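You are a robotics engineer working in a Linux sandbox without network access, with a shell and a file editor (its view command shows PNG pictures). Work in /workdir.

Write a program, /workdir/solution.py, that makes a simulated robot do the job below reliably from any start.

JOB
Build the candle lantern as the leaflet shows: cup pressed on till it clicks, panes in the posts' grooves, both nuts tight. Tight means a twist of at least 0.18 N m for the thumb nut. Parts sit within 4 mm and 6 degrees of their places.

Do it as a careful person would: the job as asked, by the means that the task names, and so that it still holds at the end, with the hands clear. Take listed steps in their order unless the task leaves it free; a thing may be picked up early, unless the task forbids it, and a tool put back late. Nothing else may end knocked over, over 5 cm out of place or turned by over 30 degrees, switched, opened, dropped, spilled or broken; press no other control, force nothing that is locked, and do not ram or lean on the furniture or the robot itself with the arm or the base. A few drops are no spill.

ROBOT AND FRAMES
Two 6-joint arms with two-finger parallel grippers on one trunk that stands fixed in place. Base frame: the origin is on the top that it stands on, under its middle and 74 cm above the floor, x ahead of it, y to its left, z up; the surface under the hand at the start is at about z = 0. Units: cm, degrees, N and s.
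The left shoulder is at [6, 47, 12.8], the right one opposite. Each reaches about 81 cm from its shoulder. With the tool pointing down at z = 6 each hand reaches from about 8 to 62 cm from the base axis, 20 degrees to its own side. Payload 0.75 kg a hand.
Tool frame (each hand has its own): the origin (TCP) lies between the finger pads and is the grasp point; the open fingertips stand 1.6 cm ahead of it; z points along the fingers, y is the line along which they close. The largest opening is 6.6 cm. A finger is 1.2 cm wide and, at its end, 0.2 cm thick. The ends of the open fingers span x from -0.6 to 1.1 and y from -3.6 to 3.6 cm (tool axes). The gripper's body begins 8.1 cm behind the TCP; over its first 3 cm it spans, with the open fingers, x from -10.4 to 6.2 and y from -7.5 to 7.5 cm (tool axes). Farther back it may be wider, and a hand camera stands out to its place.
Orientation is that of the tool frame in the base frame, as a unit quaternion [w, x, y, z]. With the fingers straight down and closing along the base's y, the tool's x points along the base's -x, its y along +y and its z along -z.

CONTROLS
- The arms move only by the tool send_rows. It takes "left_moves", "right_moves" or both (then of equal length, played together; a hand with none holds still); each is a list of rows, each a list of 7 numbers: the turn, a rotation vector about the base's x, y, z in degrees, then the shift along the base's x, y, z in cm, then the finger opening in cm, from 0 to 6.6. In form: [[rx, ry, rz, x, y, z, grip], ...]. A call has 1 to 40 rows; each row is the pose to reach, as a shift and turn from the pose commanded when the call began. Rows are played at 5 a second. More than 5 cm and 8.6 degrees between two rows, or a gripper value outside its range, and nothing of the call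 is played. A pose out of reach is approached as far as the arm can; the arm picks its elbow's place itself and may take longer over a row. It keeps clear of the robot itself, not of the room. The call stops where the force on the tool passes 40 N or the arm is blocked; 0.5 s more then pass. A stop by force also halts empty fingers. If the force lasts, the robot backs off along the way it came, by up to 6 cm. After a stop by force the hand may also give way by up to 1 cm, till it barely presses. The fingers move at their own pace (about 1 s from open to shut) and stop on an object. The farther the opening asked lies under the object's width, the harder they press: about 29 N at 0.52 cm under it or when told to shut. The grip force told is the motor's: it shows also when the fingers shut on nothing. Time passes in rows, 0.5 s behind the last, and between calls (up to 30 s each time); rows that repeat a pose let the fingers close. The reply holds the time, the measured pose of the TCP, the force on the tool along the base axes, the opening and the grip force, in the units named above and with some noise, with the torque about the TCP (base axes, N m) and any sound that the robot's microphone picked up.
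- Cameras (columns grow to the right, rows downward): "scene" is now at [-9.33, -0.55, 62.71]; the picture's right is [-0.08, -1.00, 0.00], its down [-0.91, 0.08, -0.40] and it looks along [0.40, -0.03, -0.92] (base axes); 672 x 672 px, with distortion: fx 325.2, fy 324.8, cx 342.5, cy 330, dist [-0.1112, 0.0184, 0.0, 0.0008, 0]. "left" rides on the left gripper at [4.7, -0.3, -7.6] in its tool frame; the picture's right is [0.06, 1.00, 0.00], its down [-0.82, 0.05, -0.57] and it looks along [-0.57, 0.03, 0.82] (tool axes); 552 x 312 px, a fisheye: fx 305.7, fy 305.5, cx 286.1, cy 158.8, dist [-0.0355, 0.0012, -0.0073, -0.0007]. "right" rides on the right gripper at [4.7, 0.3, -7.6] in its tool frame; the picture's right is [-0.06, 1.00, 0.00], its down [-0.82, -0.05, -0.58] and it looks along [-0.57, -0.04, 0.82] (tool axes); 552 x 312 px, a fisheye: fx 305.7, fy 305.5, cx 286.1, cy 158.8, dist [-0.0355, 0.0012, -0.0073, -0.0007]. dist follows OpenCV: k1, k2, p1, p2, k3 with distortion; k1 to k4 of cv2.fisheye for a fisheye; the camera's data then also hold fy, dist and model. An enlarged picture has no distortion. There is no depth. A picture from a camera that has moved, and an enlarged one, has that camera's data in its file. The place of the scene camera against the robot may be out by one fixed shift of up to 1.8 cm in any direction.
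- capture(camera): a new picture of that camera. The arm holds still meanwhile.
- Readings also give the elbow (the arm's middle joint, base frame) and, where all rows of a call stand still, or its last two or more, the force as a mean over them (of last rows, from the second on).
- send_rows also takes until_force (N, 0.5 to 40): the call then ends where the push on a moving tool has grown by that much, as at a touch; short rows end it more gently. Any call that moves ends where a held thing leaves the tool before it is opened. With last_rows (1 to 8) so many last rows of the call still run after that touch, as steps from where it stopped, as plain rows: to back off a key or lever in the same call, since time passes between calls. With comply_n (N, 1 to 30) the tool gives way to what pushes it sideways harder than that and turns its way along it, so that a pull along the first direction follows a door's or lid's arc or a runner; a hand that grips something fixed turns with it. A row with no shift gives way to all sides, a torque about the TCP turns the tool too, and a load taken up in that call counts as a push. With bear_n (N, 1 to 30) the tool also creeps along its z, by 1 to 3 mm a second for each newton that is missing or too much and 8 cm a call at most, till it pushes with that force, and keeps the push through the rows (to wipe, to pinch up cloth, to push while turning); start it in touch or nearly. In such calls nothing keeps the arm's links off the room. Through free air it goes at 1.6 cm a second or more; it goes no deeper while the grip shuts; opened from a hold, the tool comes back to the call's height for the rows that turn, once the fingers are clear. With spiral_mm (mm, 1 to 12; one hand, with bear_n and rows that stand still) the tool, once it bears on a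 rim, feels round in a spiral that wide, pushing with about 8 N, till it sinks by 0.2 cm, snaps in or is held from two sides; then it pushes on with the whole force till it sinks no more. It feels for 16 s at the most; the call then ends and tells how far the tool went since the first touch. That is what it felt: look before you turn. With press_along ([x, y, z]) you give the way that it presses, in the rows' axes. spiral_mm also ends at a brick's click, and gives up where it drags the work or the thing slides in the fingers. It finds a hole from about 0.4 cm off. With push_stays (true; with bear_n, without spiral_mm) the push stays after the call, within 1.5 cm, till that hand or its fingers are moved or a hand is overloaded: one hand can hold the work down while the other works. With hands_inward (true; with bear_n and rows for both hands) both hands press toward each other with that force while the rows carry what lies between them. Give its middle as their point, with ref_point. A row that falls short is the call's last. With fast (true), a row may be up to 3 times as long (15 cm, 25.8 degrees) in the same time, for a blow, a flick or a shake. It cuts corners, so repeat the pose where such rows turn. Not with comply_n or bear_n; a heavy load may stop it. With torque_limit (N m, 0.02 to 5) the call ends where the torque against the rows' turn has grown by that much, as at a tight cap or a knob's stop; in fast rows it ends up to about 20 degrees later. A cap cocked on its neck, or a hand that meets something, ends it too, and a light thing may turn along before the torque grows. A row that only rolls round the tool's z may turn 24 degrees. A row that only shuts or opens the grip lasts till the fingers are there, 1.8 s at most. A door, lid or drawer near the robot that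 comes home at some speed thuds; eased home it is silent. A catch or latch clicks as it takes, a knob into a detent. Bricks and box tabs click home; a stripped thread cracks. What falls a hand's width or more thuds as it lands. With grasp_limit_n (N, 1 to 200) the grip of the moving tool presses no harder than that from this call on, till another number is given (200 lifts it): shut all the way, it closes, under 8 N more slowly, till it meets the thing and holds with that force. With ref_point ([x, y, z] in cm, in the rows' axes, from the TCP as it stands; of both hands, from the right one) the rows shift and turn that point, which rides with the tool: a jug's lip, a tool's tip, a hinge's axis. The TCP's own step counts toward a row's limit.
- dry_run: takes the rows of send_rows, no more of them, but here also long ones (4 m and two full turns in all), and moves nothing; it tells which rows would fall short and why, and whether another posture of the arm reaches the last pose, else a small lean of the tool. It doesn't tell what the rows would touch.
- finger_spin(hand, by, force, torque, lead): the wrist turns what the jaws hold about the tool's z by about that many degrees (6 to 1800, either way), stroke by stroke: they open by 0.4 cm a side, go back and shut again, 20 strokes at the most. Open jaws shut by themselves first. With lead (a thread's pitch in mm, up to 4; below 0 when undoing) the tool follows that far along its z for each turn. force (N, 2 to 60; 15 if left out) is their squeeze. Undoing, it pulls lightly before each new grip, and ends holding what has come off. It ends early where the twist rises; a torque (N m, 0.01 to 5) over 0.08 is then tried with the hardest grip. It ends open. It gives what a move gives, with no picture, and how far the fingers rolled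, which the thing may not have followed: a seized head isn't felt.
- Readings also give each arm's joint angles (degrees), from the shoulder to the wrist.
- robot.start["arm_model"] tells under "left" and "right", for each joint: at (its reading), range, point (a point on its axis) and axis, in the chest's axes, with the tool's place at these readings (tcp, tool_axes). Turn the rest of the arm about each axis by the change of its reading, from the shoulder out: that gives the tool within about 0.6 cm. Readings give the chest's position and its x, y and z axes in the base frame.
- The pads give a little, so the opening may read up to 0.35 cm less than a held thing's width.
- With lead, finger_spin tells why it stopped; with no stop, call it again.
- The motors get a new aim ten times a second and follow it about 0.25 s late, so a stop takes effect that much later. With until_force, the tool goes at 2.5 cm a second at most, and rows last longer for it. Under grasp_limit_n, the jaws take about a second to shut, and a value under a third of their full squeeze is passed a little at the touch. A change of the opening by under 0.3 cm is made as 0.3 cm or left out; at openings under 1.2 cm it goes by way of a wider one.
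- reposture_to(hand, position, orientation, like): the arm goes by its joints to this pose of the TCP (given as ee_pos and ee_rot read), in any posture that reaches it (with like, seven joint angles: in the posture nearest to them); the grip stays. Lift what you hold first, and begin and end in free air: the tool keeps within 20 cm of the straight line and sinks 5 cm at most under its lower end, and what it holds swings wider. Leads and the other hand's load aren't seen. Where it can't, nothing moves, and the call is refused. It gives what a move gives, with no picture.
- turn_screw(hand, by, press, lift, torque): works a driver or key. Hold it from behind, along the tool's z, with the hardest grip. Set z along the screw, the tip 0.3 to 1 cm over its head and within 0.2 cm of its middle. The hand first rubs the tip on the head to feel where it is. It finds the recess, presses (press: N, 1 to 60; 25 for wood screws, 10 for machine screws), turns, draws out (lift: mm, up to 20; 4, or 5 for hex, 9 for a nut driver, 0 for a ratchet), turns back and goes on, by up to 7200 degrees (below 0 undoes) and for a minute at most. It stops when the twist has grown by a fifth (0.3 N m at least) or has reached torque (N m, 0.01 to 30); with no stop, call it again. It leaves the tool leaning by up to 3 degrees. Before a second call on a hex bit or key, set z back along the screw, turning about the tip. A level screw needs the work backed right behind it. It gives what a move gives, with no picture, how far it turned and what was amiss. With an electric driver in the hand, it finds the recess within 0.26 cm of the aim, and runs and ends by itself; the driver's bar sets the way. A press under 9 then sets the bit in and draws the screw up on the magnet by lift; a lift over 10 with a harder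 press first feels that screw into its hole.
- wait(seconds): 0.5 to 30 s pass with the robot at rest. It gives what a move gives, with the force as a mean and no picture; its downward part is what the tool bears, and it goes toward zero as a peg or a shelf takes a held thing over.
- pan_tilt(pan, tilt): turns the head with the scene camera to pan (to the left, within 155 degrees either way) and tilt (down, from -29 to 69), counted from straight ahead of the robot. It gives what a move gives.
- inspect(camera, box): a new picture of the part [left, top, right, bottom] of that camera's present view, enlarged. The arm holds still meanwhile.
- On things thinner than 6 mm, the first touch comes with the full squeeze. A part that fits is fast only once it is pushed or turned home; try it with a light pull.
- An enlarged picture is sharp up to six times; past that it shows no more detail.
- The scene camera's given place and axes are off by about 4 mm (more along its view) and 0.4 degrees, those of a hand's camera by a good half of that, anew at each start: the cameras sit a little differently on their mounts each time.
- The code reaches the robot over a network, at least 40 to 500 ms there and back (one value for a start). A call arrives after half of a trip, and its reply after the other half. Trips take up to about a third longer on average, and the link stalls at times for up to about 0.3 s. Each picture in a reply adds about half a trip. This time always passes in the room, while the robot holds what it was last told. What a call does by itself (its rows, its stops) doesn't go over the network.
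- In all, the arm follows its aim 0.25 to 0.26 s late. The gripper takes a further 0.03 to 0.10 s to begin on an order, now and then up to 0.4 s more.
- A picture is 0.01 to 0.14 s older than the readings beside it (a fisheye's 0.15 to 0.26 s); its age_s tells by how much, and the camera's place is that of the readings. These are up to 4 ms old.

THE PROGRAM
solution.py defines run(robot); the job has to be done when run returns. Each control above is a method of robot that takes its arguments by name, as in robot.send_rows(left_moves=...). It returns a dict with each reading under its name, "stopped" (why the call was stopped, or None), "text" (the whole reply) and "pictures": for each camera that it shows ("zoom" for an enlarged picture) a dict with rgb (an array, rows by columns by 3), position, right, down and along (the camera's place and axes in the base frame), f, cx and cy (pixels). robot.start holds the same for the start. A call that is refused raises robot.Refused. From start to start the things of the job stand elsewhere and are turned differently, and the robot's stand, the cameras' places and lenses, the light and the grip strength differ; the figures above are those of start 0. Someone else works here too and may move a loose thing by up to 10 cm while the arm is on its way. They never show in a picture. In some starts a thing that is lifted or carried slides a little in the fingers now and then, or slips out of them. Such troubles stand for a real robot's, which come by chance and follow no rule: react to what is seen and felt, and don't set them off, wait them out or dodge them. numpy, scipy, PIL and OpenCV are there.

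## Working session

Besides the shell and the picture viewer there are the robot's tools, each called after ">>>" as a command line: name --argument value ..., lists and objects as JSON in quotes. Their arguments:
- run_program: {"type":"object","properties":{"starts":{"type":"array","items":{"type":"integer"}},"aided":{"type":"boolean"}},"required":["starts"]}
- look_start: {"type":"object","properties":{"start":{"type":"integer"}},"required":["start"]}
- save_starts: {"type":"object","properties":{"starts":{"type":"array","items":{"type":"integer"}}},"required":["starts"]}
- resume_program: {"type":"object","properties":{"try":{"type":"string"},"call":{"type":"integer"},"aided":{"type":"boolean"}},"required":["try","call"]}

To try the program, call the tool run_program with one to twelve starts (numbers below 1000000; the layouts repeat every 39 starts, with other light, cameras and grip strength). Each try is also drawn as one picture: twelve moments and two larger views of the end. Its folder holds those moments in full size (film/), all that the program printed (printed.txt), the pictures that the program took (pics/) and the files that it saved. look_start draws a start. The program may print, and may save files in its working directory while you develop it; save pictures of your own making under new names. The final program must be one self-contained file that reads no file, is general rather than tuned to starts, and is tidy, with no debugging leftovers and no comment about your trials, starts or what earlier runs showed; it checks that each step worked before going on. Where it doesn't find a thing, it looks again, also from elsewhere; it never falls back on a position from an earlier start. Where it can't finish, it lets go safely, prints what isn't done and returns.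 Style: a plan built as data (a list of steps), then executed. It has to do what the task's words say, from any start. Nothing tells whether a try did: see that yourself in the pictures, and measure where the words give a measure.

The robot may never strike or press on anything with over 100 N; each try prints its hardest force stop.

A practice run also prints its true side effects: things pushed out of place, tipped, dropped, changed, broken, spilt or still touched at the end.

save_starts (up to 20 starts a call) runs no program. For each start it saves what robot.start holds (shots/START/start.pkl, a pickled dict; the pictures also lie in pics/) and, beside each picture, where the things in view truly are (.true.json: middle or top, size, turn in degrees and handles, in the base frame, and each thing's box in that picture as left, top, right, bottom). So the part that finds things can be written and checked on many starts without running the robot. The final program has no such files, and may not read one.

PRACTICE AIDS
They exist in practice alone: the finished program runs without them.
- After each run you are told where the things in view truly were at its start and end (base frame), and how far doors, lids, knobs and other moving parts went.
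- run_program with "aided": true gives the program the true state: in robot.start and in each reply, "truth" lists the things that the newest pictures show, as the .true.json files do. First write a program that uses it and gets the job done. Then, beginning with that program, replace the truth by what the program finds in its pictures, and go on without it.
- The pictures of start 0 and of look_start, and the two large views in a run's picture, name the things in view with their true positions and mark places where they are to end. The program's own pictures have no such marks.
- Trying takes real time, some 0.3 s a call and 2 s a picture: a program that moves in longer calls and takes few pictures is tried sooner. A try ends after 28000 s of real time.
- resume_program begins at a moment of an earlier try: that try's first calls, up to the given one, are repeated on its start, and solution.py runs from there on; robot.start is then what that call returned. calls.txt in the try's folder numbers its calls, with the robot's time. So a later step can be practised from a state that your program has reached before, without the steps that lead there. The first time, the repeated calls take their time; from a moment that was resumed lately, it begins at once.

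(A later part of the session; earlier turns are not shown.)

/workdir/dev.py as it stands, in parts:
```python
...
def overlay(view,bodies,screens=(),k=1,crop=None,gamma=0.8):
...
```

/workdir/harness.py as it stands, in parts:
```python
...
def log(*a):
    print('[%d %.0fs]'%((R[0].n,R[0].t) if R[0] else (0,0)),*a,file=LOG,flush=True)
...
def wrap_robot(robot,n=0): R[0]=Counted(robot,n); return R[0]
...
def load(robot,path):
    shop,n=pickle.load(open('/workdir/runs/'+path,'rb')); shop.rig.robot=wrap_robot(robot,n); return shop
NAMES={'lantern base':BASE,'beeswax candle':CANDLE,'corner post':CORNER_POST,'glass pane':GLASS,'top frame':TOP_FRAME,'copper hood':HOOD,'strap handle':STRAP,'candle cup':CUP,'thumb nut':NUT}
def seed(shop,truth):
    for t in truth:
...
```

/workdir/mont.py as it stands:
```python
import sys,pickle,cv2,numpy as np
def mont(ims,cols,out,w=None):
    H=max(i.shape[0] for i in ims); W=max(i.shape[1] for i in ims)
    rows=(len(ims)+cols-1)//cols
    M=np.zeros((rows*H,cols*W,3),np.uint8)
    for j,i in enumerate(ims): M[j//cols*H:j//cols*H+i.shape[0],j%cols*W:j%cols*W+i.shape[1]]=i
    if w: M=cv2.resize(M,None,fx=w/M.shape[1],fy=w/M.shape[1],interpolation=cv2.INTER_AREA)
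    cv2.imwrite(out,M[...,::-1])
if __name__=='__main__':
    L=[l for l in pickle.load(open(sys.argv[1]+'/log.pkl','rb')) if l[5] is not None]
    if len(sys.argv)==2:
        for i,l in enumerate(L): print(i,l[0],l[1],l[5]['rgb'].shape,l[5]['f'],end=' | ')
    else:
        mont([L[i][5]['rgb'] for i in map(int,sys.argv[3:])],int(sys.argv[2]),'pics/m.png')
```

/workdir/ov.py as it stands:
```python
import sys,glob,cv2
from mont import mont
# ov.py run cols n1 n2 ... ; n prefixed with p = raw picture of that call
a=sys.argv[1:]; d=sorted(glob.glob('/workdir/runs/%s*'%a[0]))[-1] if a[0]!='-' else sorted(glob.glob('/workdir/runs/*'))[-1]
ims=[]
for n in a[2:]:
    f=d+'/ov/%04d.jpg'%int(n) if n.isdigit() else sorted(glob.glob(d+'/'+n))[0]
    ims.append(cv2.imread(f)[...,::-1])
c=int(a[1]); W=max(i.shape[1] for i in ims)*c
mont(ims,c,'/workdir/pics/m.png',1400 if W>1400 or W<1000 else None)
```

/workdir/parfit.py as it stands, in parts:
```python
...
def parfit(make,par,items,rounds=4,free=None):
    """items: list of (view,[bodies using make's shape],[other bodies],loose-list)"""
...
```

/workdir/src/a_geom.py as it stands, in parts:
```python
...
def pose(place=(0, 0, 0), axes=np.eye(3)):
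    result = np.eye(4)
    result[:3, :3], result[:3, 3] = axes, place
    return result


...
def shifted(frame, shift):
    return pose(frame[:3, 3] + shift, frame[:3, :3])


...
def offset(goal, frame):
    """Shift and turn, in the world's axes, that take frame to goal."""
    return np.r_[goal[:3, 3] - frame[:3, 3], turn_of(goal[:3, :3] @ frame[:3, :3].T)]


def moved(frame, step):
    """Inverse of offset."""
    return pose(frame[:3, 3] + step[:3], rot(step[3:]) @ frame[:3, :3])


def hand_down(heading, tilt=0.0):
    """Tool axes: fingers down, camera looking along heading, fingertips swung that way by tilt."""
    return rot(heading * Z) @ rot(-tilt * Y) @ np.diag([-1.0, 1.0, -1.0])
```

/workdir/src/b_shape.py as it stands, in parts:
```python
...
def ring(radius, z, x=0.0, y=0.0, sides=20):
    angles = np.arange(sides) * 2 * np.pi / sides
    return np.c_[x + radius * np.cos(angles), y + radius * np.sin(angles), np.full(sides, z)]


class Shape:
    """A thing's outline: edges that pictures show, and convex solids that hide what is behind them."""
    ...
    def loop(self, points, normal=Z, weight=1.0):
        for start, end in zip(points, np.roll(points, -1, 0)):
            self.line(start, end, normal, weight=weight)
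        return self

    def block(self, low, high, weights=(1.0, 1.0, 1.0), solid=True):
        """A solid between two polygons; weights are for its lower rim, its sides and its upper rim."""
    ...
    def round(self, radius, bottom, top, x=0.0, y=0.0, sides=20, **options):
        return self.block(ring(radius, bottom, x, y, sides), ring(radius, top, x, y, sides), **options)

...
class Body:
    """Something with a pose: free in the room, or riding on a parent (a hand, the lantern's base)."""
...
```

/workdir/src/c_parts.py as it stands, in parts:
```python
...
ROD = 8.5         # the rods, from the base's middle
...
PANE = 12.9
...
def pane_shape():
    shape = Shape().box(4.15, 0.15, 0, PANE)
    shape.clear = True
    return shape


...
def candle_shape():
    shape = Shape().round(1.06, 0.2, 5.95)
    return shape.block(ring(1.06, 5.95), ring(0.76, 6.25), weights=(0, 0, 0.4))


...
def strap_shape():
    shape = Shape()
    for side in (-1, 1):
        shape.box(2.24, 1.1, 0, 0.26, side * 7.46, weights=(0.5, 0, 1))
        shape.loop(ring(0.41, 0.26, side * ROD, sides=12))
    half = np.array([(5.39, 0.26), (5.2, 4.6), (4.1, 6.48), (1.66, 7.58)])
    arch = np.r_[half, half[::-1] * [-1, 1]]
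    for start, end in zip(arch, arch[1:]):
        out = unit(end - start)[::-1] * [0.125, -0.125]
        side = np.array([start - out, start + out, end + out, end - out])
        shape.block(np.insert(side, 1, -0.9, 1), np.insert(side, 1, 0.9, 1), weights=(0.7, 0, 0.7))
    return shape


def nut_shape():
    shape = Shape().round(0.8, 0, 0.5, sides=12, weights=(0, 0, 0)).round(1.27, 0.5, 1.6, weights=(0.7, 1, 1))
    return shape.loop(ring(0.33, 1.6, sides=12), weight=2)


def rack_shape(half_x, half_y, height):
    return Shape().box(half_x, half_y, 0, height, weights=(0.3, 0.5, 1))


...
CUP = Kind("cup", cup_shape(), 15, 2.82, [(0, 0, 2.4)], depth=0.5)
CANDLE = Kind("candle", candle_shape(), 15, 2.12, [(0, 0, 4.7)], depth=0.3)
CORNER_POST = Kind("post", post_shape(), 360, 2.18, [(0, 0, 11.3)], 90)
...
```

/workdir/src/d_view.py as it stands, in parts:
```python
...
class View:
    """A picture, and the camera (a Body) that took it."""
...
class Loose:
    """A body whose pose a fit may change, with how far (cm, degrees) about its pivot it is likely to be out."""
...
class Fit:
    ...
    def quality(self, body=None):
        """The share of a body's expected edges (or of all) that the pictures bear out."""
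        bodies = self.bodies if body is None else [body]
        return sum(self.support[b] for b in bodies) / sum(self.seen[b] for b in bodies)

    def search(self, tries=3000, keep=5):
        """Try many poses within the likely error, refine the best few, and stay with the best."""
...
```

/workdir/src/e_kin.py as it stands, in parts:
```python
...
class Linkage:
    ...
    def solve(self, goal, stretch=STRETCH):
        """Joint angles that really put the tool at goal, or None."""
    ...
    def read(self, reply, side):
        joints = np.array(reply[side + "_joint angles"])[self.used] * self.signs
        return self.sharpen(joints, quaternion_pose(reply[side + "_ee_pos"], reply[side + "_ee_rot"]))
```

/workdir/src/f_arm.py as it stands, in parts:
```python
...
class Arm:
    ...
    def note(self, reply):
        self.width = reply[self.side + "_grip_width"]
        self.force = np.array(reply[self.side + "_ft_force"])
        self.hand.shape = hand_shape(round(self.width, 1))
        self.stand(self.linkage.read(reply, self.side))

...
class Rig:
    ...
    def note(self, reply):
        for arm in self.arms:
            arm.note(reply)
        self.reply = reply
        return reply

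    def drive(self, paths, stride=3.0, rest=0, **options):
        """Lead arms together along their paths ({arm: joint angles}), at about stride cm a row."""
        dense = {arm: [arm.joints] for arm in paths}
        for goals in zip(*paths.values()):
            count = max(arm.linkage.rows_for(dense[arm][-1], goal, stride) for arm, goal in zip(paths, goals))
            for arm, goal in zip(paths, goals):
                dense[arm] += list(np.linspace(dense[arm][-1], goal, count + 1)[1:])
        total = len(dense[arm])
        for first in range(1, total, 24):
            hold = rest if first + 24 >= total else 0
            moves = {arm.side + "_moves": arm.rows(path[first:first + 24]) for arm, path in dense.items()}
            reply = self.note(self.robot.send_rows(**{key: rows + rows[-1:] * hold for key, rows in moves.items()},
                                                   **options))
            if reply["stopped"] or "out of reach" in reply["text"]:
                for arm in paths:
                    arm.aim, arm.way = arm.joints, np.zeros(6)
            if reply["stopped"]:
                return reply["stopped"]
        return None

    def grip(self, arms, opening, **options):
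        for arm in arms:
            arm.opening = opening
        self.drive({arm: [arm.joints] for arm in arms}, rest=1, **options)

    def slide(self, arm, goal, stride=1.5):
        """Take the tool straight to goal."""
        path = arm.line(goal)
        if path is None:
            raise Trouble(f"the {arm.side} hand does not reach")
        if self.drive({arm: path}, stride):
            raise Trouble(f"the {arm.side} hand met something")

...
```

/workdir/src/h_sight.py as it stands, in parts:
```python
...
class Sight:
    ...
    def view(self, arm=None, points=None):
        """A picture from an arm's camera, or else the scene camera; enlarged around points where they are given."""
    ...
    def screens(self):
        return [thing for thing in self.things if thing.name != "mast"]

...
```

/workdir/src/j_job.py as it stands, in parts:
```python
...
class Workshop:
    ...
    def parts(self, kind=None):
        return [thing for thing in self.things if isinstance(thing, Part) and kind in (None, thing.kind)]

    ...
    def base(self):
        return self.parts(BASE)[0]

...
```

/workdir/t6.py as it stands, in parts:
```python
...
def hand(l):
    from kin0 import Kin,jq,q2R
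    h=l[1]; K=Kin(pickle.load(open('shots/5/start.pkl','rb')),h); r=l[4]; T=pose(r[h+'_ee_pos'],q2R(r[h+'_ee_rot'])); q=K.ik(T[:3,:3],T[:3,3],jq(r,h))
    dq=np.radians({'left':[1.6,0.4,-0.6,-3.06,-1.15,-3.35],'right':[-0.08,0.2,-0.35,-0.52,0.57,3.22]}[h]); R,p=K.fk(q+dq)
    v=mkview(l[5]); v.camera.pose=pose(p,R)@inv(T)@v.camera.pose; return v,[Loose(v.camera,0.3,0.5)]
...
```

```bash
cd /workdir && cat > t11.py <<'EOF'
from parfit import *
V=pickle.load(open('runs/013_start5/views.pkl','rb'))
ims=[z['rgb'] for n,T,C,w,z,H in V if n=='candle'][:4]+[z['rgb'] for n,T,C,w,z,H in V if n=='nut'][:4]
mont(ims,4,'pics/m.png',1600)
t=json.load(open('shots/5/pics/000_scene.true.json'))
for x in t['things']: print(x)
print({k:v for k,v in t.items() if k!='things'})
EOF
python t11.py
```

```text
{'name': 'lantern base', 'centre': [31.1, -0.7, 9.5], 'size': [20.0, 13.6, 19.0], 'yaw': -163.0, 'tilt': 0, 'foot_top_z': [0.0, 19.0], 'box': [267, 177, 380, 347]}
{'name': 'beeswax candle', 'centre': [14.0, -1.1, 3.5], 'size': [2.1, 2.0, 7.0], 'yaw': 154.0, 'tilt': 0, 'foot_top_z': [0.0, 7.0], 'box': [326, 354, 341, 381]}
{'name': 'corner post', 'centre': [42.5, 30.4, 8.5], 'size': [2.2, 2.2, 16.0], 'yaw': -90.0, 'tilt': 0, 'foot_top_z': [0.5, 16.5], 'box': [117, 192, 164, 256]}
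{'name': 'glass pane', 'centre': [40.5, -24.4, 7.0], 'size': [8.3, 0.3, 12.9], 'yaw': 0.0, 'tilt': 1, 'foot_top_z': [0.5, 13.4], 'box': [434, 170, 460, 246]}
{'name': 'corner post', 'centre': [42.5, 24.8, 8.5], 'size': [2.2, 2.2, 16.0], 'yaw': 0.0, 'tilt': 0, 'foot_top_z': [0.5, 16.5], 'box': [150, 188, 192, 252]}
{'name': 'glass pane', 'centre': [40.5, -29.4, 7.0], 'size': [8.3, 0.3, 12.9], 'yaw': 0.0, 'tilt': 1, 'foot_top_z': [0.5, 13.4], 'box': [458, 167, 489, 244]}
{'name': 'corner post', 'centre': [42.5, 19.2, 8.5], 'size': [2.2, 2.2, 16.0], 'yaw': -90.0, 'tilt': 0, 'foot_top_z': [0.5, 16.5], 'box': [184, 185, 221, 249]}
{'name': 'glass pane', 'centre': [40.5, -34.6, 7.0], 'size': [8.3, 0.3, 12.9], 'yaw': 0.0, 'tilt': 1, 'foot_top_z': [0.5, 13.4], 'box': [484, 165, 520, 242]}
{'name': 'corner post', 'centre': [42.5, 13.6, 8.5], 'size': [2.2, 2.2, 16.0], 'yaw': 180.0, 'tilt': 0, 'foot_top_z': [0.5, 16.5], 'box': [218, 182, 249, 245]}
{'name': 'glass pane', 'centre': [40.5, -39.4, 7.0], 'size': [8.3, 0.3, 12.9], 'yaw': 0.0, 'tilt': 1, 'foot_top_z': [0.5, 13.4], 'box': [505, 164, 545, 240]}
{'name': 'top frame', 'centre': [13.7, 26.9, 0.8], 'size': [20.0, 13.6, 1.6], 'yaw': -157.0, 'tilt': 0, 'foot_top_z': [0.0, 1.6], 'box': [108, 326, 227, 472]}
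{'name': 'copper hood', 'centre': [24.9, -26.6, 2.8], 'size': [7.8, 7.8, 5.6], 'yaw': 123.0, 'tilt': 0, 'foot_top_z': [0.0, 5.6], 'box': [439, 274, 500, 328]}
{'name': 'strap handle', 'centre': [29.8, -45.3, 3.8], 'size': [19.4, 2.2, 7.7], 'yaw': -92.0, 'tilt': 0, 'foot_top_z': [0.0, 7.7], 'box': [505, 241, 602, 281]}
{'name': 'candle cup', 'centre': [12.7, -19.2, 1.7], 'size': [5.6, 5.6, 3.4], 'yaw': 74.0, 'tilt': 0, 'foot_top_z': [0.0, 3.4], 'box': [427, 355, 461, 387]}
{'name': 'thumb nut', 'centre': [24.4, -13.4, 0.8], 'size': [2.5, 2.5, 1.6], 'yaw': 17.0, 'tilt': 0, 'foot_top_z': [0.0, 1.6], 'box': [391, 302, 405, 317]}
{'name': 'thumb nut', 'centre': [43.1, -49.9, 0.8], 'size': [2.5, 2.5, 1.6], 'yaw': 27.0, 'tilt': 0, 'foot_top_z': [0.0, 1.6], 'box': [546, 208, 561, 221]}
{'time_s': 0.0}
```

View /workdir/pics/m.png

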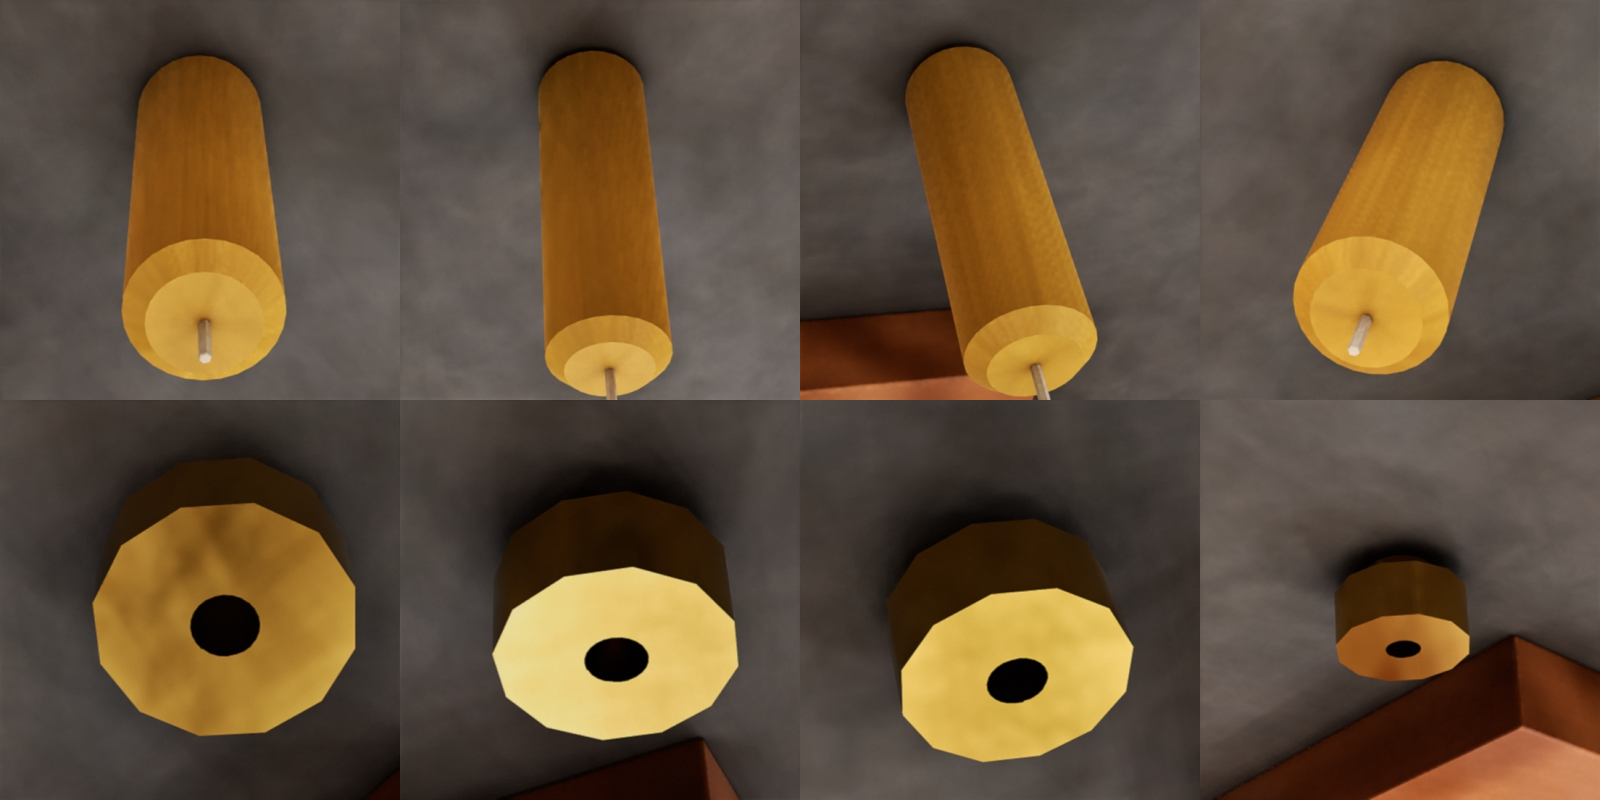

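```bash
cd /workdir && cat > t11.py <<'EOF'
from parfit import *
import inspect
V=pickle.load(open('runs/013_start5/views.pkl','rb'))
def dflt(f): return {k:v.default for k,v in inspect.signature(f).parameters.items()}
def candle(r=1.03,rb=1.0,h=5.95,r2=0.76,h2=6.25,b=0.2,w=0.07,H=7.0):
    return Shape().block(ring(rb,b,sides=24),ring(r,h,sides=24)).block(ring(r,h,sides=24),ring(r2,h2,sides=24),weights=(0,0,0.4)).round(w,h2,H,sides=10,weights=(0,1,3))
def nut(r=1.26,z0=0.5,z1=1.6,ri=0.33,rc=0.8):
    return Shape().round(r,z0,z1,sides=11,weights=(0.7,1,1)).loop(ring(ri,z1,sides=16),weight=2)
def prack(a=5.2,b=10.0,h=2.73): return rack_shape(a,b,h)
ims=[]
for name,f,free in(('candle',candle,'rb h r2 h2 b w'),('nut',nut,'z0 ri')):
    items=[]
    for n,T,C,wide,z,H in V:
        if n!=name: continue
        v=View(z,Body('c',None,C)); b=Body(n,f(),T); lo=[Loose(b,(0.3,0.3,0.3),(0.15,0.15,15))]
        Fit([v],[b],lo).search(); items.append((v,[b],[],lo))
    print(name,end=' '); parfit(f,dflt(f),items,8,free.split())
    for v,m,_,_ in items: print(m[0].place)
    ims+=[overlay(v,m) for v,m,_,_ in items[:4]]
mont(ims,4,'pics/m.png',1600)
EOF
python t11.py
```

```text
candle rb=1.025(0.002) h=5.953(0.004) r2=0.734(0.001) h2=6.246(0.004) b=0.289(0.014) w=0.079(0.001) Q [0.74 0.74 0.73 0.74 0.56]
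[13.81 -1.78  1.06]
[13.98 -1.91  1.04]
[13.62 -1.85  0.94]
[13.63 -1.43  1.09]
[13.88 -2.01  0.11]
nut z0=0.512(0.002) ri=0.326(0.000) Q [0.5  0.57 0.57 0.74]
[ 24.09 -13.96   0.37]
[ 24.2  -14.09   0.34]
[ 24.04 -13.96   0.34]
[ 24.04 -14.25   0.26]
```

View /workdir/pics/m.png

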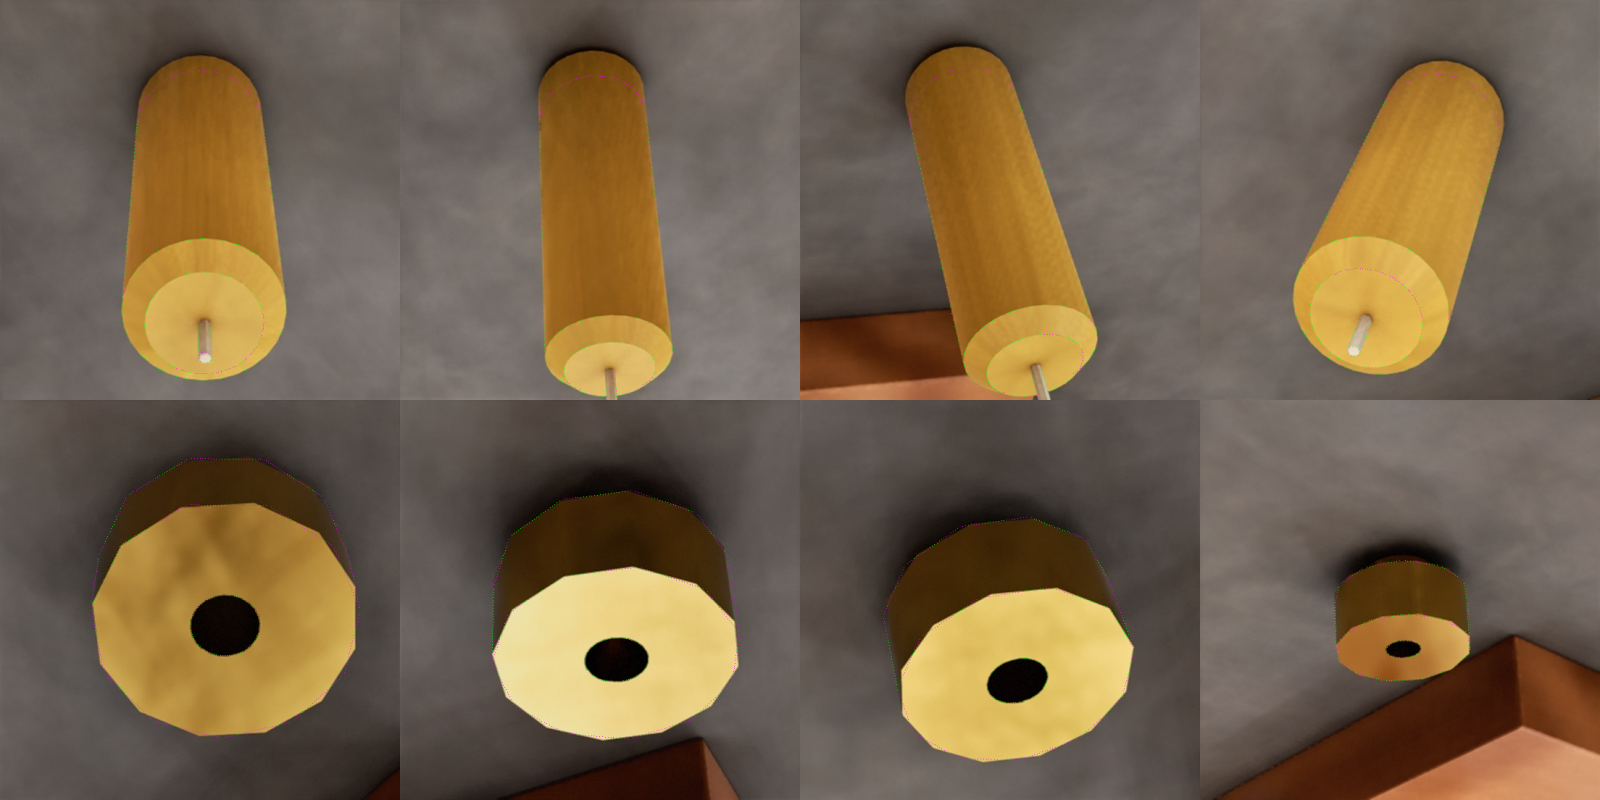

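```bash
cd /workdir && cat > t11.py <<'EOF'
from parfit import *
import inspect
V=pickle.load(open('runs/013_start5/views.pkl','rb'))
def dflt(f): return {k:v.default for k,v in inspect.signature(f).parameters.items()}
def candle(r=1.05,rb=0.85,h=6.7,r2=0.75,h2=7.0,b=1.0,w=0.08,H=7.77):
    return Shape().block(ring(rb,0,sides=24),ring(r,b,sides=24),weights=(1,1,0)).round(r,b,h,sides=24).block(ring(r,h,sides=24),ring(r2,h2,sides=24),weights=(0,0,0.4)).round(w,h2,H,sides=10,weights=(0,1,3))
def nut(r=1.3,z0=0.5,z1=1.6,ri=0.33,rc=0.8):
    return Shape().round(rc,0,z0,sides=12,weights=(1,1,0)).round(r,z0,z1,sides=12,weights=(0.7,1,1)).loop(ring(ri,z1,sides=16),weight=2)
ims=[]
for name,f,free in(('candle',candle,'rb h r2 b w H'),('nut',nut,'z0 ri rc')):
    items=[]
    for n,T,C,wide,z,H in V:
        if n!=name: continue
        v=View(z,Body('c',None,C)); b=Body(n,f(),T); lo=[Loose(b,(0.3,0.3,0.2),(0.15,0.15,15))]
        Fit([v],[b],lo).search(); items.append((v,[b],[],lo))
    print(name,end=' '); parfit(f,dflt(f),items,8,free.split())
    for v,m,_,_ in items: print(m[0].place)
    ims+=[(255*(overlay(v,m)/255)**0.7).astype(np.uint8) for v,m,_,_ in items[-1:]]
mont(ims,2,'pics/m.png',1400)
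EOF
python t11.py
```

```text
candle rb=0.944(0.005) h=6.701(0.002) r2=0.748(0.001) b=0.757(0.014) w=0.080(0.001) H=7.771(0.004) Q [0.71 0.66 0.66 0.71 0.6 ]
[13.84 -1.66  0.06]
[13.9  -1.63  0.09]
[13.79 -1.73  0.03]
[13.77 -1.52  0.09]
[13.92 -1.72  0.01]
nut z0=0.482(0.002) ri=0.337(0.000) rc=0.747(0.006) Q [0.87 0.94 0.88 0.91]
[ 24.2  -13.77  -0.02]
[ 24.23 -13.76   0.04]
[ 24.37 -13.86   0.01]
[ 24.33 -13.72  -0.08]
```

View /workdir/pics/m.png

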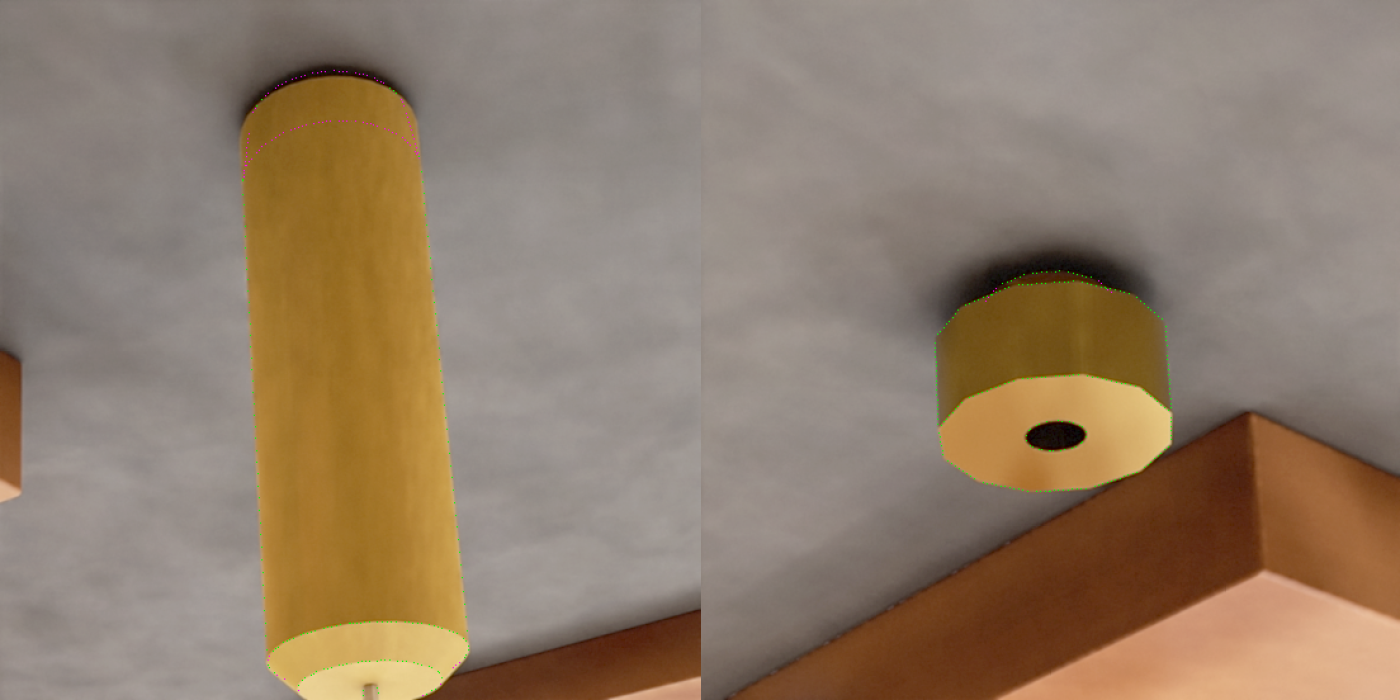

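```bash
cd /workdir && python - <<'EOF'
import re
s=open('src/c_parts.py').read()
s=s.replace('''    shape = Shape().round(1.06, 0.2, 5.95)
    return shape.block(ring(1.06, 5.95), ring(0.76, 6.25), weights=(0, 0, 0.4))''','''    shape = Shape().round(1.05, 0.2, 6.7).round(0.08, 7.0, 7.77, sides=10, weights=(0, 0.3, 1))
    return shape.block(ring(1.05, 6.7), ring(0.75, 7.0), weights=(0, 0, 0.3))''')
s=s.replace('''shape.box(2.24, 1.1, 0, 0.26, side * 7.46, weights=(0.5, 0, 1))
        shape.loop(ring(0.41, 0.26, side * ROD, sides=12))
    half = np.array([(5.39, 0.26), (5.2, 4.6), (4.1, 6.48), (1.66, 7.58)])''','''shape.box(2.27, 1.1, 0, 0.25, side * 7.43, weights=(0.5, 0, 1))
        shape.loop(ring(0.41, 0.25, side * ROD, sides=12))
    half = np.array([(5.31, 0.25), (5.13, 4.5), (3.96, 6.5), (1.81, 7.48)])''')
s=s.replace("[0.125, -0.125]","[0.115, -0.115]")
s=s.replace("round(0.8, 0, 0.5, sides=12, weights=(0, 0, 0)).round(1.27, 0.5, 1.6","round(0.75, 0, 0.5, sides=12, weights=(0, 0, 0)).round(1.28, 0.5, 1.6")
s=s.replace("ring(0.33, 1.6, sides=12)","ring(0.34, 1.6, sides=12)")
s=s.replace('2.12, [(0, 0, 4.7)], depth=0.3)','2.1, [(0, 0, 5.6)], depth=0.3)')
s=s.replace("Shape().box(4.15, 0.15, 0, PANE)","Shape().box(4.15, 0.16, 0, PANE)")
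open('src/c_parts.py','w').write(s)
s=open('harness.py').read()
s=s.replace("shop.rig.robot=wrap_robot(robot,n); return shop","""shop.rig.robot=wrap_robot(robot,n)
    for p in shop.parts(): p.kind=[k for k in globals().values() if isinstance(k,Kind) and k.name==p.name][0]; p.shape=p.kind.shape
    return shop""")
open('harness.py','w').write(s)
EOF
sed -e '/p.kind=\[k for/d' runs/012_start5/solution.py > solution.py; cat solution.py
```

```text
import sys; sys.path.insert(0,'/workdir')
from harness import *
def run(robot):
    shop=load(robot,'011_start5/state_35.pkl'); rig=shop.rig; S=shop.sight
    for part,goal in((shop.parts(CANDLE)[0],flat(24,-19.5)),(shop.parts(NUT)[0],flat(18,-33))):
        t=time.time(); c,arm,grip,goal=shop.ways(part,[goal],2.5)[0]; log('way',c,arm.side,time.time()-t)
        shop.pick(arm,part,grip); log('width',arm.width,fmt(part.pose))
        S.measure(None,[S.view(arm)],[part],[shop.in_hand(arm)]); show_truth(part.name)
        tool=goal@inv(part.local)
        shop.go(arm,arm.linkage.solve(shifted(tool,2.5*Z)))
        S.measure(None,[S.view(arm)],[part],[shop.in_hand(arm)]); show_truth(part.name)
        rig.slide(arm,shifted(tool,0.8*Z)); log('left',rig.creep(arm,shifted(tool,-1*Z),step=0.25),fmt(part.pose),arm.force)
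        shop.release(arm); shop.spot(arm,part,0.2); show_truth(part.name); log(fmt(part.pose))
    shop.park(); save(shop,'cleared')
    shop.carry_base(flat(21,4,30)); shop.park()
    S.measure(None,[S.view(None,outline_points([shop.base]))],[shop.base],[on_table(shop.base,0.5,2)]); show_truth('base'); log(fmt(shop.base.pose))
    save(shop,'carried')
```

>>> resume_program --try "011_start5" --call 35 --aided true

```text
start 5: the program crashed; ended at 93 s after 25 calls; force stops 0; side effects: none; picture: runs/014_start5/film.png
truly, at the start (base frame, cm): lantern base middle [31.1, -0.7, 9.5], turned -163.0 degrees; beeswax candle middle [14.0, -1.1, 3.5], turned 154.0 degrees; corner post middle [42.5, 30.4, 8.5], turned -90.0 degrees; glass pane middle [40.5, -24.4, 7.0], turned 0.0 degrees; corner post middle [42.5, 24.8, 8.5], turned 0.0 degrees; glass pane middle [40.5, -29.4, 7.0], turned 0.0 degrees; corner post middle [42.5, 19.2, 8.5], turned -90.0 degrees; glass pane middle [40.5, -34.6, 7.0], turned 0.0 degrees; corner post middle [42.5, 13.6, 8.5], turned 180.0 degrees; glass pane middle [40.5, -39.4, 7.0], turned 0.0 degrees; top frame middle [13.7, 26.9, 0.8], turned -157.0 degrees; copper hood middle [24.9, -26.6, 2.8], turned 123.0 degrees; strap handle middle [29.8, -45.3, 3.8], turned -92.0 degrees; candle cup middle [12.7, -19.2, 1.7], turned 74.0 degrees; thumb nut middle [24.4, -13.4, 0.8], turned 17.0 degrees; thumb nut middle [43.1, -49.9, 0.8], turned 27.0 degrees
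truly, at the end (base frame, cm): lantern base middle [31.1, -0.7, 9.5], turned -163.0 degrees; beeswax candle middle [24.1, -19.0, 3.5], turned -150.0 degrees; corner post middle [42.5, 30.4, 8.5], turned -90.0 degrees; glass pane middle [40.5, -24.4, 7.0], turned 0.0 degrees; corner post middle [42.5, 24.8, 8.5], turned 0.0 degrees; glass pane middle [40.5, -29.4, 7.0], turned 0.0 degrees; corner post middle [42.5, 19.2, 8.5], turned -90.0 degrees; glass pane middle [40.5, -34.6, 7.0], turned 0.0 degrees; corner post middle [42.5, 13.6, 8.5], turned 180.0 degrees; glass pane middle [40.5, -39.4, 7.0], turned 0.0 degrees; top frame middle [13.7, 26.9, 0.8], turned -157.0 degrees; copper hood middle [24.9, -26.6, 2.8], turned 123.0 degrees; strap handle middle [29.8, -45.3, 3.8], turned -92.0 degrees; candle cup middle [12.7, -19.2, 1.7], turned 74.0 degrees; thumb nut middle [24.4, -13.4, 0.8], turned 17.0 degrees; leaflet middle [65.3, -10.3, 13.3], turned -84.0 degrees
Traceback (most recent call last):
  File "solution.py", line 7, in run
    shop.pick(arm,part,grip); log('width',arm.width,fmt(part.pose))
    ~~~~~~~~~^^^^^^^^^^^^^^^
  File "/workdir/src/j_job.py", line 132, in pick
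    self.spot(arm, part, 0.6)
    ~~~~~~~~~^^^^^^^^^^^^^^^^
  File "/workdir/src/j_job.py", line 122, in spot
    raise Trouble(f"the {part.name} is not where it was")
dev.Trouble: the nut is not where it was
```

```bash
cd /workdir && cat runs/014_start5/log.txt | cut -c1-260; ls runs/014_start5/ov; python ov.py - 3 $(ls runs/014_start5/ov | sed 's/.jpg//')
```

```text
[35 0s] way 1.2744754667197762 right 0.3945918083190918
[37 69s] look r OK candle 0.84/52 | hand [0.02 0.02 0.06 0.03 0.15 0.01] | candle [-0.37 -0.12 -0.   -0.   -0.   -0.  ] 0.1s
[40 71s] look r OK candle 0.86/68 | hand [-0.11  0.08 -0.08  0.07  0.04 -0.01] | candle [ 0.26 -0.16  0.   -0.    0.    0.  ] 0.1s
[46 78s] width 1.95 (13.71 -1.73 2.14 y154.6 l0.4)
[47 78s] look - OK candle 0.81/73 | hand  | candle [ 0.04  0.01  0.03 -0.11 -0.21  0.01] 0.1s
[47 78s]    truth beeswax candle [14.0, -1.1, 5.7] 154.0 1 [2.2, 9.2]
[47 78s]    truth candle cup [12.7, -19.2, 1.7] 74.0 0 [0.0, 3.4]
[49 82s] look - OK candle 0.75/73 | hand  | candle [-0.    0.01 -0.01  0.18  0.02 -0.  ] 0.1s
[49 82s]    truth beeswax candle [24.2, -19.0, 6.4] -151.0 1 [2.9, 9.9]
[49 82s]    truth candle cup [12.7, -19.2, 1.7] 74.0 0 [0.0, 3.4]
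[55 87s] left 1.2164695784686002 (24.04 -19.27 0.20 y-149.7 l1.0) [-2.7 -2.6 19.7]
[58 90s] look r OK candle 0.79/70 | hand [-0.    0.   -0.1   0.08 -0.01 -0.  ] | candle [-0.01 -0.06  0.   -0.    0.   -0.  ] 0.2s
[58 90s]    truth beeswax candle [24.1, -19.0, 3.5] -150.0 0 [0.0, 7.0]
[58 90s]    truth candle cup [12.7, -19.2, 1.7] 74.0 0 [0.0, 3.4]
[58 90s] (24.04 -19.31 0.21 y-149.9 l1.0)
[58 90s] way 1.36993500022997 right 0.32462549209594727
[60 92s] look r FAIL nut 0.48/68 | hand [0. 0. 0. 0. 0. 0.] | nut [0. 0. 0. 0. 0. 0.] 0.1s
0037.jpg
0040.jpg
0047.jpg
0049.jpg
0058.jpg
0060.jpg
```

View /workdir/pics/m.png

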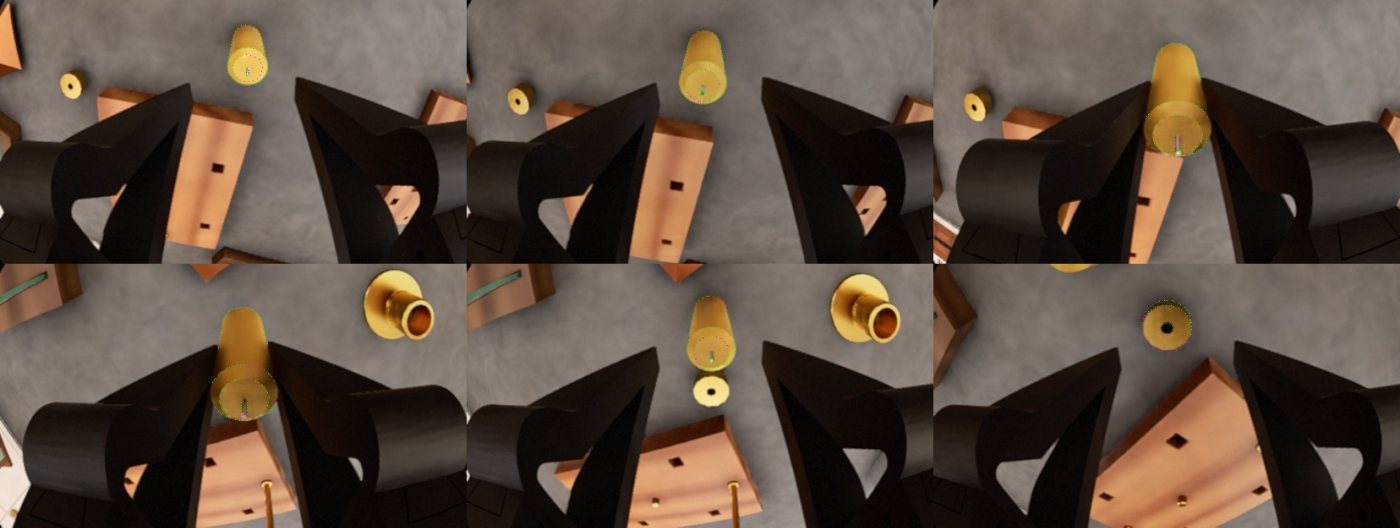

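```bash
cd /workdir && cat > solution.py <<'EOF'
import sys; sys.path.insert(0,'/workdir')
from harness import *
def run(robot):
    shop=load(robot,'011_start5/state_35.pkl'); rig=shop.rig; S=shop.sight; base=shop.base; arm=rig.right
    def look(tag):
        h0=arm.hand.pose; v=S.view(arm); h=arm.hand.pose; age=rig.robot.last['pictures'][arm.side].get('age_s')
        f=Fit([v],[base],[Loose(arm.hand,0.5,1.0)],S.screens()).search()
        log(tag,'age',age,'read moved',np.round(offset(h,h0),3),'seen-model',np.round(offset(arm.hand.pose,h),3).tolist(),'%.2f'%f.quality()); arm.hand.pose=h
    T=pose(base.place+[-8,-12,20],hand_down(55,5))
    shop.go(arm,arm.linkage.solve(T))
    for i in range(3): look('go')
    rig.note(rig.robot.wait(seconds=1)); look('waited')
    for d in (4*X,-4*X,4*Y,-4*Y,4*Z):
        rig.slide(arm,shifted(T,d)); rig.slide(arm,T); look(str(d)); look(str(d))
    for d in (20*Z,-20*Z):
        rig.slide(arm,moved(T,np.r_[0,0,0,d])); rig.slide(arm,T); look('roll'); look('roll')
EOF
```

```text
(no output)
```

>>> resume_program --try "011_start5" --call 35

```text
start 5: the program ran to its end; ended at 95 s after 34 calls; force stops 0; side effects: none; picture: runs/015_start5/film.png
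truly, at the start (base frame, cm): lantern base middle [31.1, -0.7, 9.5], turned -163.0 degrees; beeswax candle middle [14.0, -1.1, 3.5], turned 154.0 degrees; corner post middle [42.5, 30.4, 8.5], turned -90.0 degrees; glass pane middle [40.5, -24.4, 7.0], turned 0.0 degrees; corner post middle [42.5, 24.8, 8.5], turned 0.0 degrees; glass pane middle [40.5, -29.4, 7.0], turned 0.0 degrees; corner post middle [42.5, 19.2, 8.5], turned -90.0 degrees; glass pane middle [40.5, -34.6, 7.0], turned 0.0 degrees; corner post middle [42.5, 13.6, 8.5], turned 180.0 degrees; glass pane middle [40.5, -39.4, 7.0], turned 0.0 degrees; top frame middle [13.7, 26.9, 0.8], turned -157.0 degrees; copper hood middle [24.9, -26.6, 2.8], turned 123.0 degrees; strap handle middle [29.8, -45.3, 3.8], turned -92.0 degrees; candle cup middle [12.7, -19.2, 1.7], turned 74.0 degrees; thumb nut middle [24.4, -13.4, 0.8], turned 17.0 degrees; thumb nut middle [43.1, -49.9, 0.8], turned 27.0 degrees
truly, at the end (base frame, cm): lantern base middle [31.1, -0.7, 9.5], turned -163.0 degrees; beeswax candle middle [14.0, -1.1, 3.5], turned 154.0 degrees; corner post middle [42.5, 30.4, 8.5], turned -90.0 degrees; glass pane middle [40.5, -24.4, 7.0], turned 0.0 degrees; corner post middle [42.5, 24.8, 8.5], turned 0.0 degrees; glass pane middle [40.5, -29.4, 7.0], turned 0.0 degrees; corner post middle [42.5, 19.2, 8.5], turned -90.0 degrees; glass pane middle [40.5, -34.6, 7.0], turned 0.0 degrees; corner post middle [42.5, 13.6, 8.5], turned 180.0 degrees; glass pane middle [40.5, -39.4, 7.0], turned 0.0 degrees; top frame middle [13.7, 26.9, 0.8], turned -157.0 degrees; copper hood middle [24.9, -26.6, 2.8], turned 123.0 degrees; strap handle middle [29.8, -45.3, 3.8], turned -92.0 degrees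; candle cup middle [12.7, -19.2, 1.7], turned 74.0 degrees; thumb nut middle [24.4, -13.4, 0.8], turned 17.0 degrees; thumb nut middle [43.1, -49.9, 0.8], turned 27.0 degrees
```

```bash
cd /workdir && cat runs/015_start5/log.txt | cut -c1-260
```

```text
[37 68s] go age 0.2 read moved [ 0.01 -0.03 -0.02 -0.02 -0.   -0.02] seen-model [0.097, -0.05, 0.091, -0.029, 0.085, -0.957] 0.85
[38 68s] go age 0.21 read moved [ 0.02  0.   -0.05 -0.   -0.02 -0.07] seen-model [-0.171, 0.236, -0.06, 0.015, 0.062, -0.429] 0.85
[39 68s] go age 0.219 read moved [ 0.01 -0.   -0.13 -0.06 -0.06  0.02] seen-model [-0.172, 0.247, 0.008, 0.106, 0.066, -0.553] 0.84
[41 70s] waited age 0.209 read moved [-0.03 -0.03 -0.02  0.03  0.03  0.02] seen-model [-0.146, 0.231, -0.134, 0.081, 0.022, -0.509] 0.84
[44 72s] [4. 0. 0.] age 0.211 read moved [-0.01 -0.04  0.   -0.02 -0.01  0.11] seen-model [0.088, 0.243, -0.078, 0.071, 0.05, -0.602] 0.85
[45 72s] [4. 0. 0.] age 0.221 read moved [ 0.   -0.   -0.01 -0.   -0.    0.01] seen-model [-0.166, 0.234, -0.067, -0.059, 0.044, -0.538] 0.86
[48 75s] [-4. -0. -0.] age 0.213 read moved [-0.    0.01 -0.05 -0.02  0.02 -0.01] seen-model [-0.187, 0.263, 0.136, -0.296, 0.162, -0.528] 0.85
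[49 75s] [-4. -0. -0.] age 0.222 read moved [-0.    0.01 -0.    0.01 -0.   -0.  ] seen-model [-0.132, 0.299, 0.135, -0.477, 0.222, -0.543] 0.84
[52 78s] [0. 4. 0.] age 0.204 read moved [-0.02 -0.04 -0.04 -0.06  0.09  0.01] seen-model [-0.193, 0.492, -0.076, 0.141, 0.002, -0.445] 0.84
[53 78s] [0. 4. 0.] age 0.224 read moved [-0.01 -0.01 -0.03 -0.02  0.03  0.01] seen-model [-0.135, 0.266, 0.002, -0.098, 0.122, -0.555] 0.85
[56 81s] [-0. -4. -0.] age 0.192 read moved [-0.01 -0.01  0.    0.01 -0.05  0.06] seen-model [-0.19, 0.044, -0.123, 0.04, 0.042, -0.579] 0.85
[57 81s] [-0. -4. -0.] age 0.205 read moved [ 0.02  0.06 -0.05  0.02 -0.01 -0.03] seen-model [-0.183, 0.175, -0.051, -0.054, 0.089, -0.487] 0.85
[60 84s] [0. 0. 4.] age 0.211 read moved [ 0.01 -0.02 -0.04 -0.   -0.    0.04] seen-model [-0.22, 0.235, 0.12, 0.013, -0.004, -0.441] 0.84
[61 84s] [0. 0. 4.] age 0.197 read moved [-0.   -0.   -0.01  0.01  0.    0.01] seen-model [-0.176, 0.217, -0.085, -0.002, 0.039, -0.513] 0.85
[64 89s] roll age 0.217 read moved [-0.01 -0.04 -0.02 -0.04  0.    0.06] seen-model [-0.179, 0.247, -0.106, 0.021, 0.085, -0.284] 0.84
[65 89s] roll age 0.193 read moved [ 0.   -0.    0.    0.01 -0.01  0.01] seen-model [-0.156, 0.235, -0.091, 0.008, 0.067, -0.577] 0.84
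[68 94s] roll age 0.214 read moved [ 0.05 -0.03 -0.03 -0.03 -0.03  0.02] seen-model [-0.158, 0.323, 0.107, -0.356, 0.323, -0.491] 0.86
[69 94s] roll age 0.224 read moved [ 0.03 -0.01  0.   -0.01 -0.05  0.01] seen-model [-0.157, 0.324, 0.116, -0.379, 0.32, -0.495] 0.86
```

```bash
cd /workdir
python - <<'EOF'
s=open('src/f_arm.py').read()
s=s.replace("def drive(self, paths, stride=3.0, rest=0, **options):","def drive(self, paths, stride=3.0, rest=2, **options):")
s=s.replace("self.drive({arm: [arm.joints] for arm in arms}, rest=1, **options)","self.drive({arm: [arm.joints] for arm in arms}, **options)")
open('src/f_arm.py','w').write(s)
a=open('runs/011_start5/solution.py').read(); b=open('runs/014_start5/solution.py').read().split('\n')
open('solution.py','w').write(a+'\n'.join(b[4:]))
EOF
cat solution.py | tail -18
```

```text
    for b in shop.parts(): log(b.name,fmt(b.pose))
    for a,rack in zip(shop.arms,big[2:]):
        shop.calibrate(a,shop.base,(0,-80,80,160)); shop.calibrate(a,big[1] if a is shop.left else rack,(0,90)); shop.park(a)
        log(a.linkage.errors, np.sqrt(np.diag(a.linkage.doubt)))
    save(shop,'calibrated')
    for part,goal in((shop.parts(CANDLE)[0],flat(24,-19.5)),(shop.parts(NUT)[0],flat(18,-33))):
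        t=time.time(); c,arm,grip,goal=shop.ways(part,[goal],2.5)[0]; log('way',c,arm.side,time.time()-t)
        shop.pick(arm,part,grip); log('width',arm.width,fmt(part.pose))
        S.measure(None,[S.view(arm)],[part],[shop.in_hand(arm)]); show_truth(part.name)
        tool=goal@inv(part.local)
        shop.go(arm,arm.linkage.solve(shifted(tool,2.5*Z)))
        S.measure(None,[S.view(arm)],[part],[shop.in_hand(arm)]); show_truth(part.name)
        rig.slide(arm,shifted(tool,0.8*Z)); log('left',rig.creep(arm,shifted(tool,-1*Z),step=0.25),fmt(part.pose),arm.force)
        shop.release(arm); shop.spot(arm,part,0.2); show_truth(part.name); log(fmt(part.pose))
    shop.park(); save(shop,'cleared')
    shop.carry_base(flat(21,4,30)); shop.park()
    S.measure(None,[S.view(None,outline_points([shop.base]))],[shop.base],[on_table(shop.base,0.5,2)]); show_truth('base'); log(fmt(shop.base.pose))
    save(shop,'carried')
```

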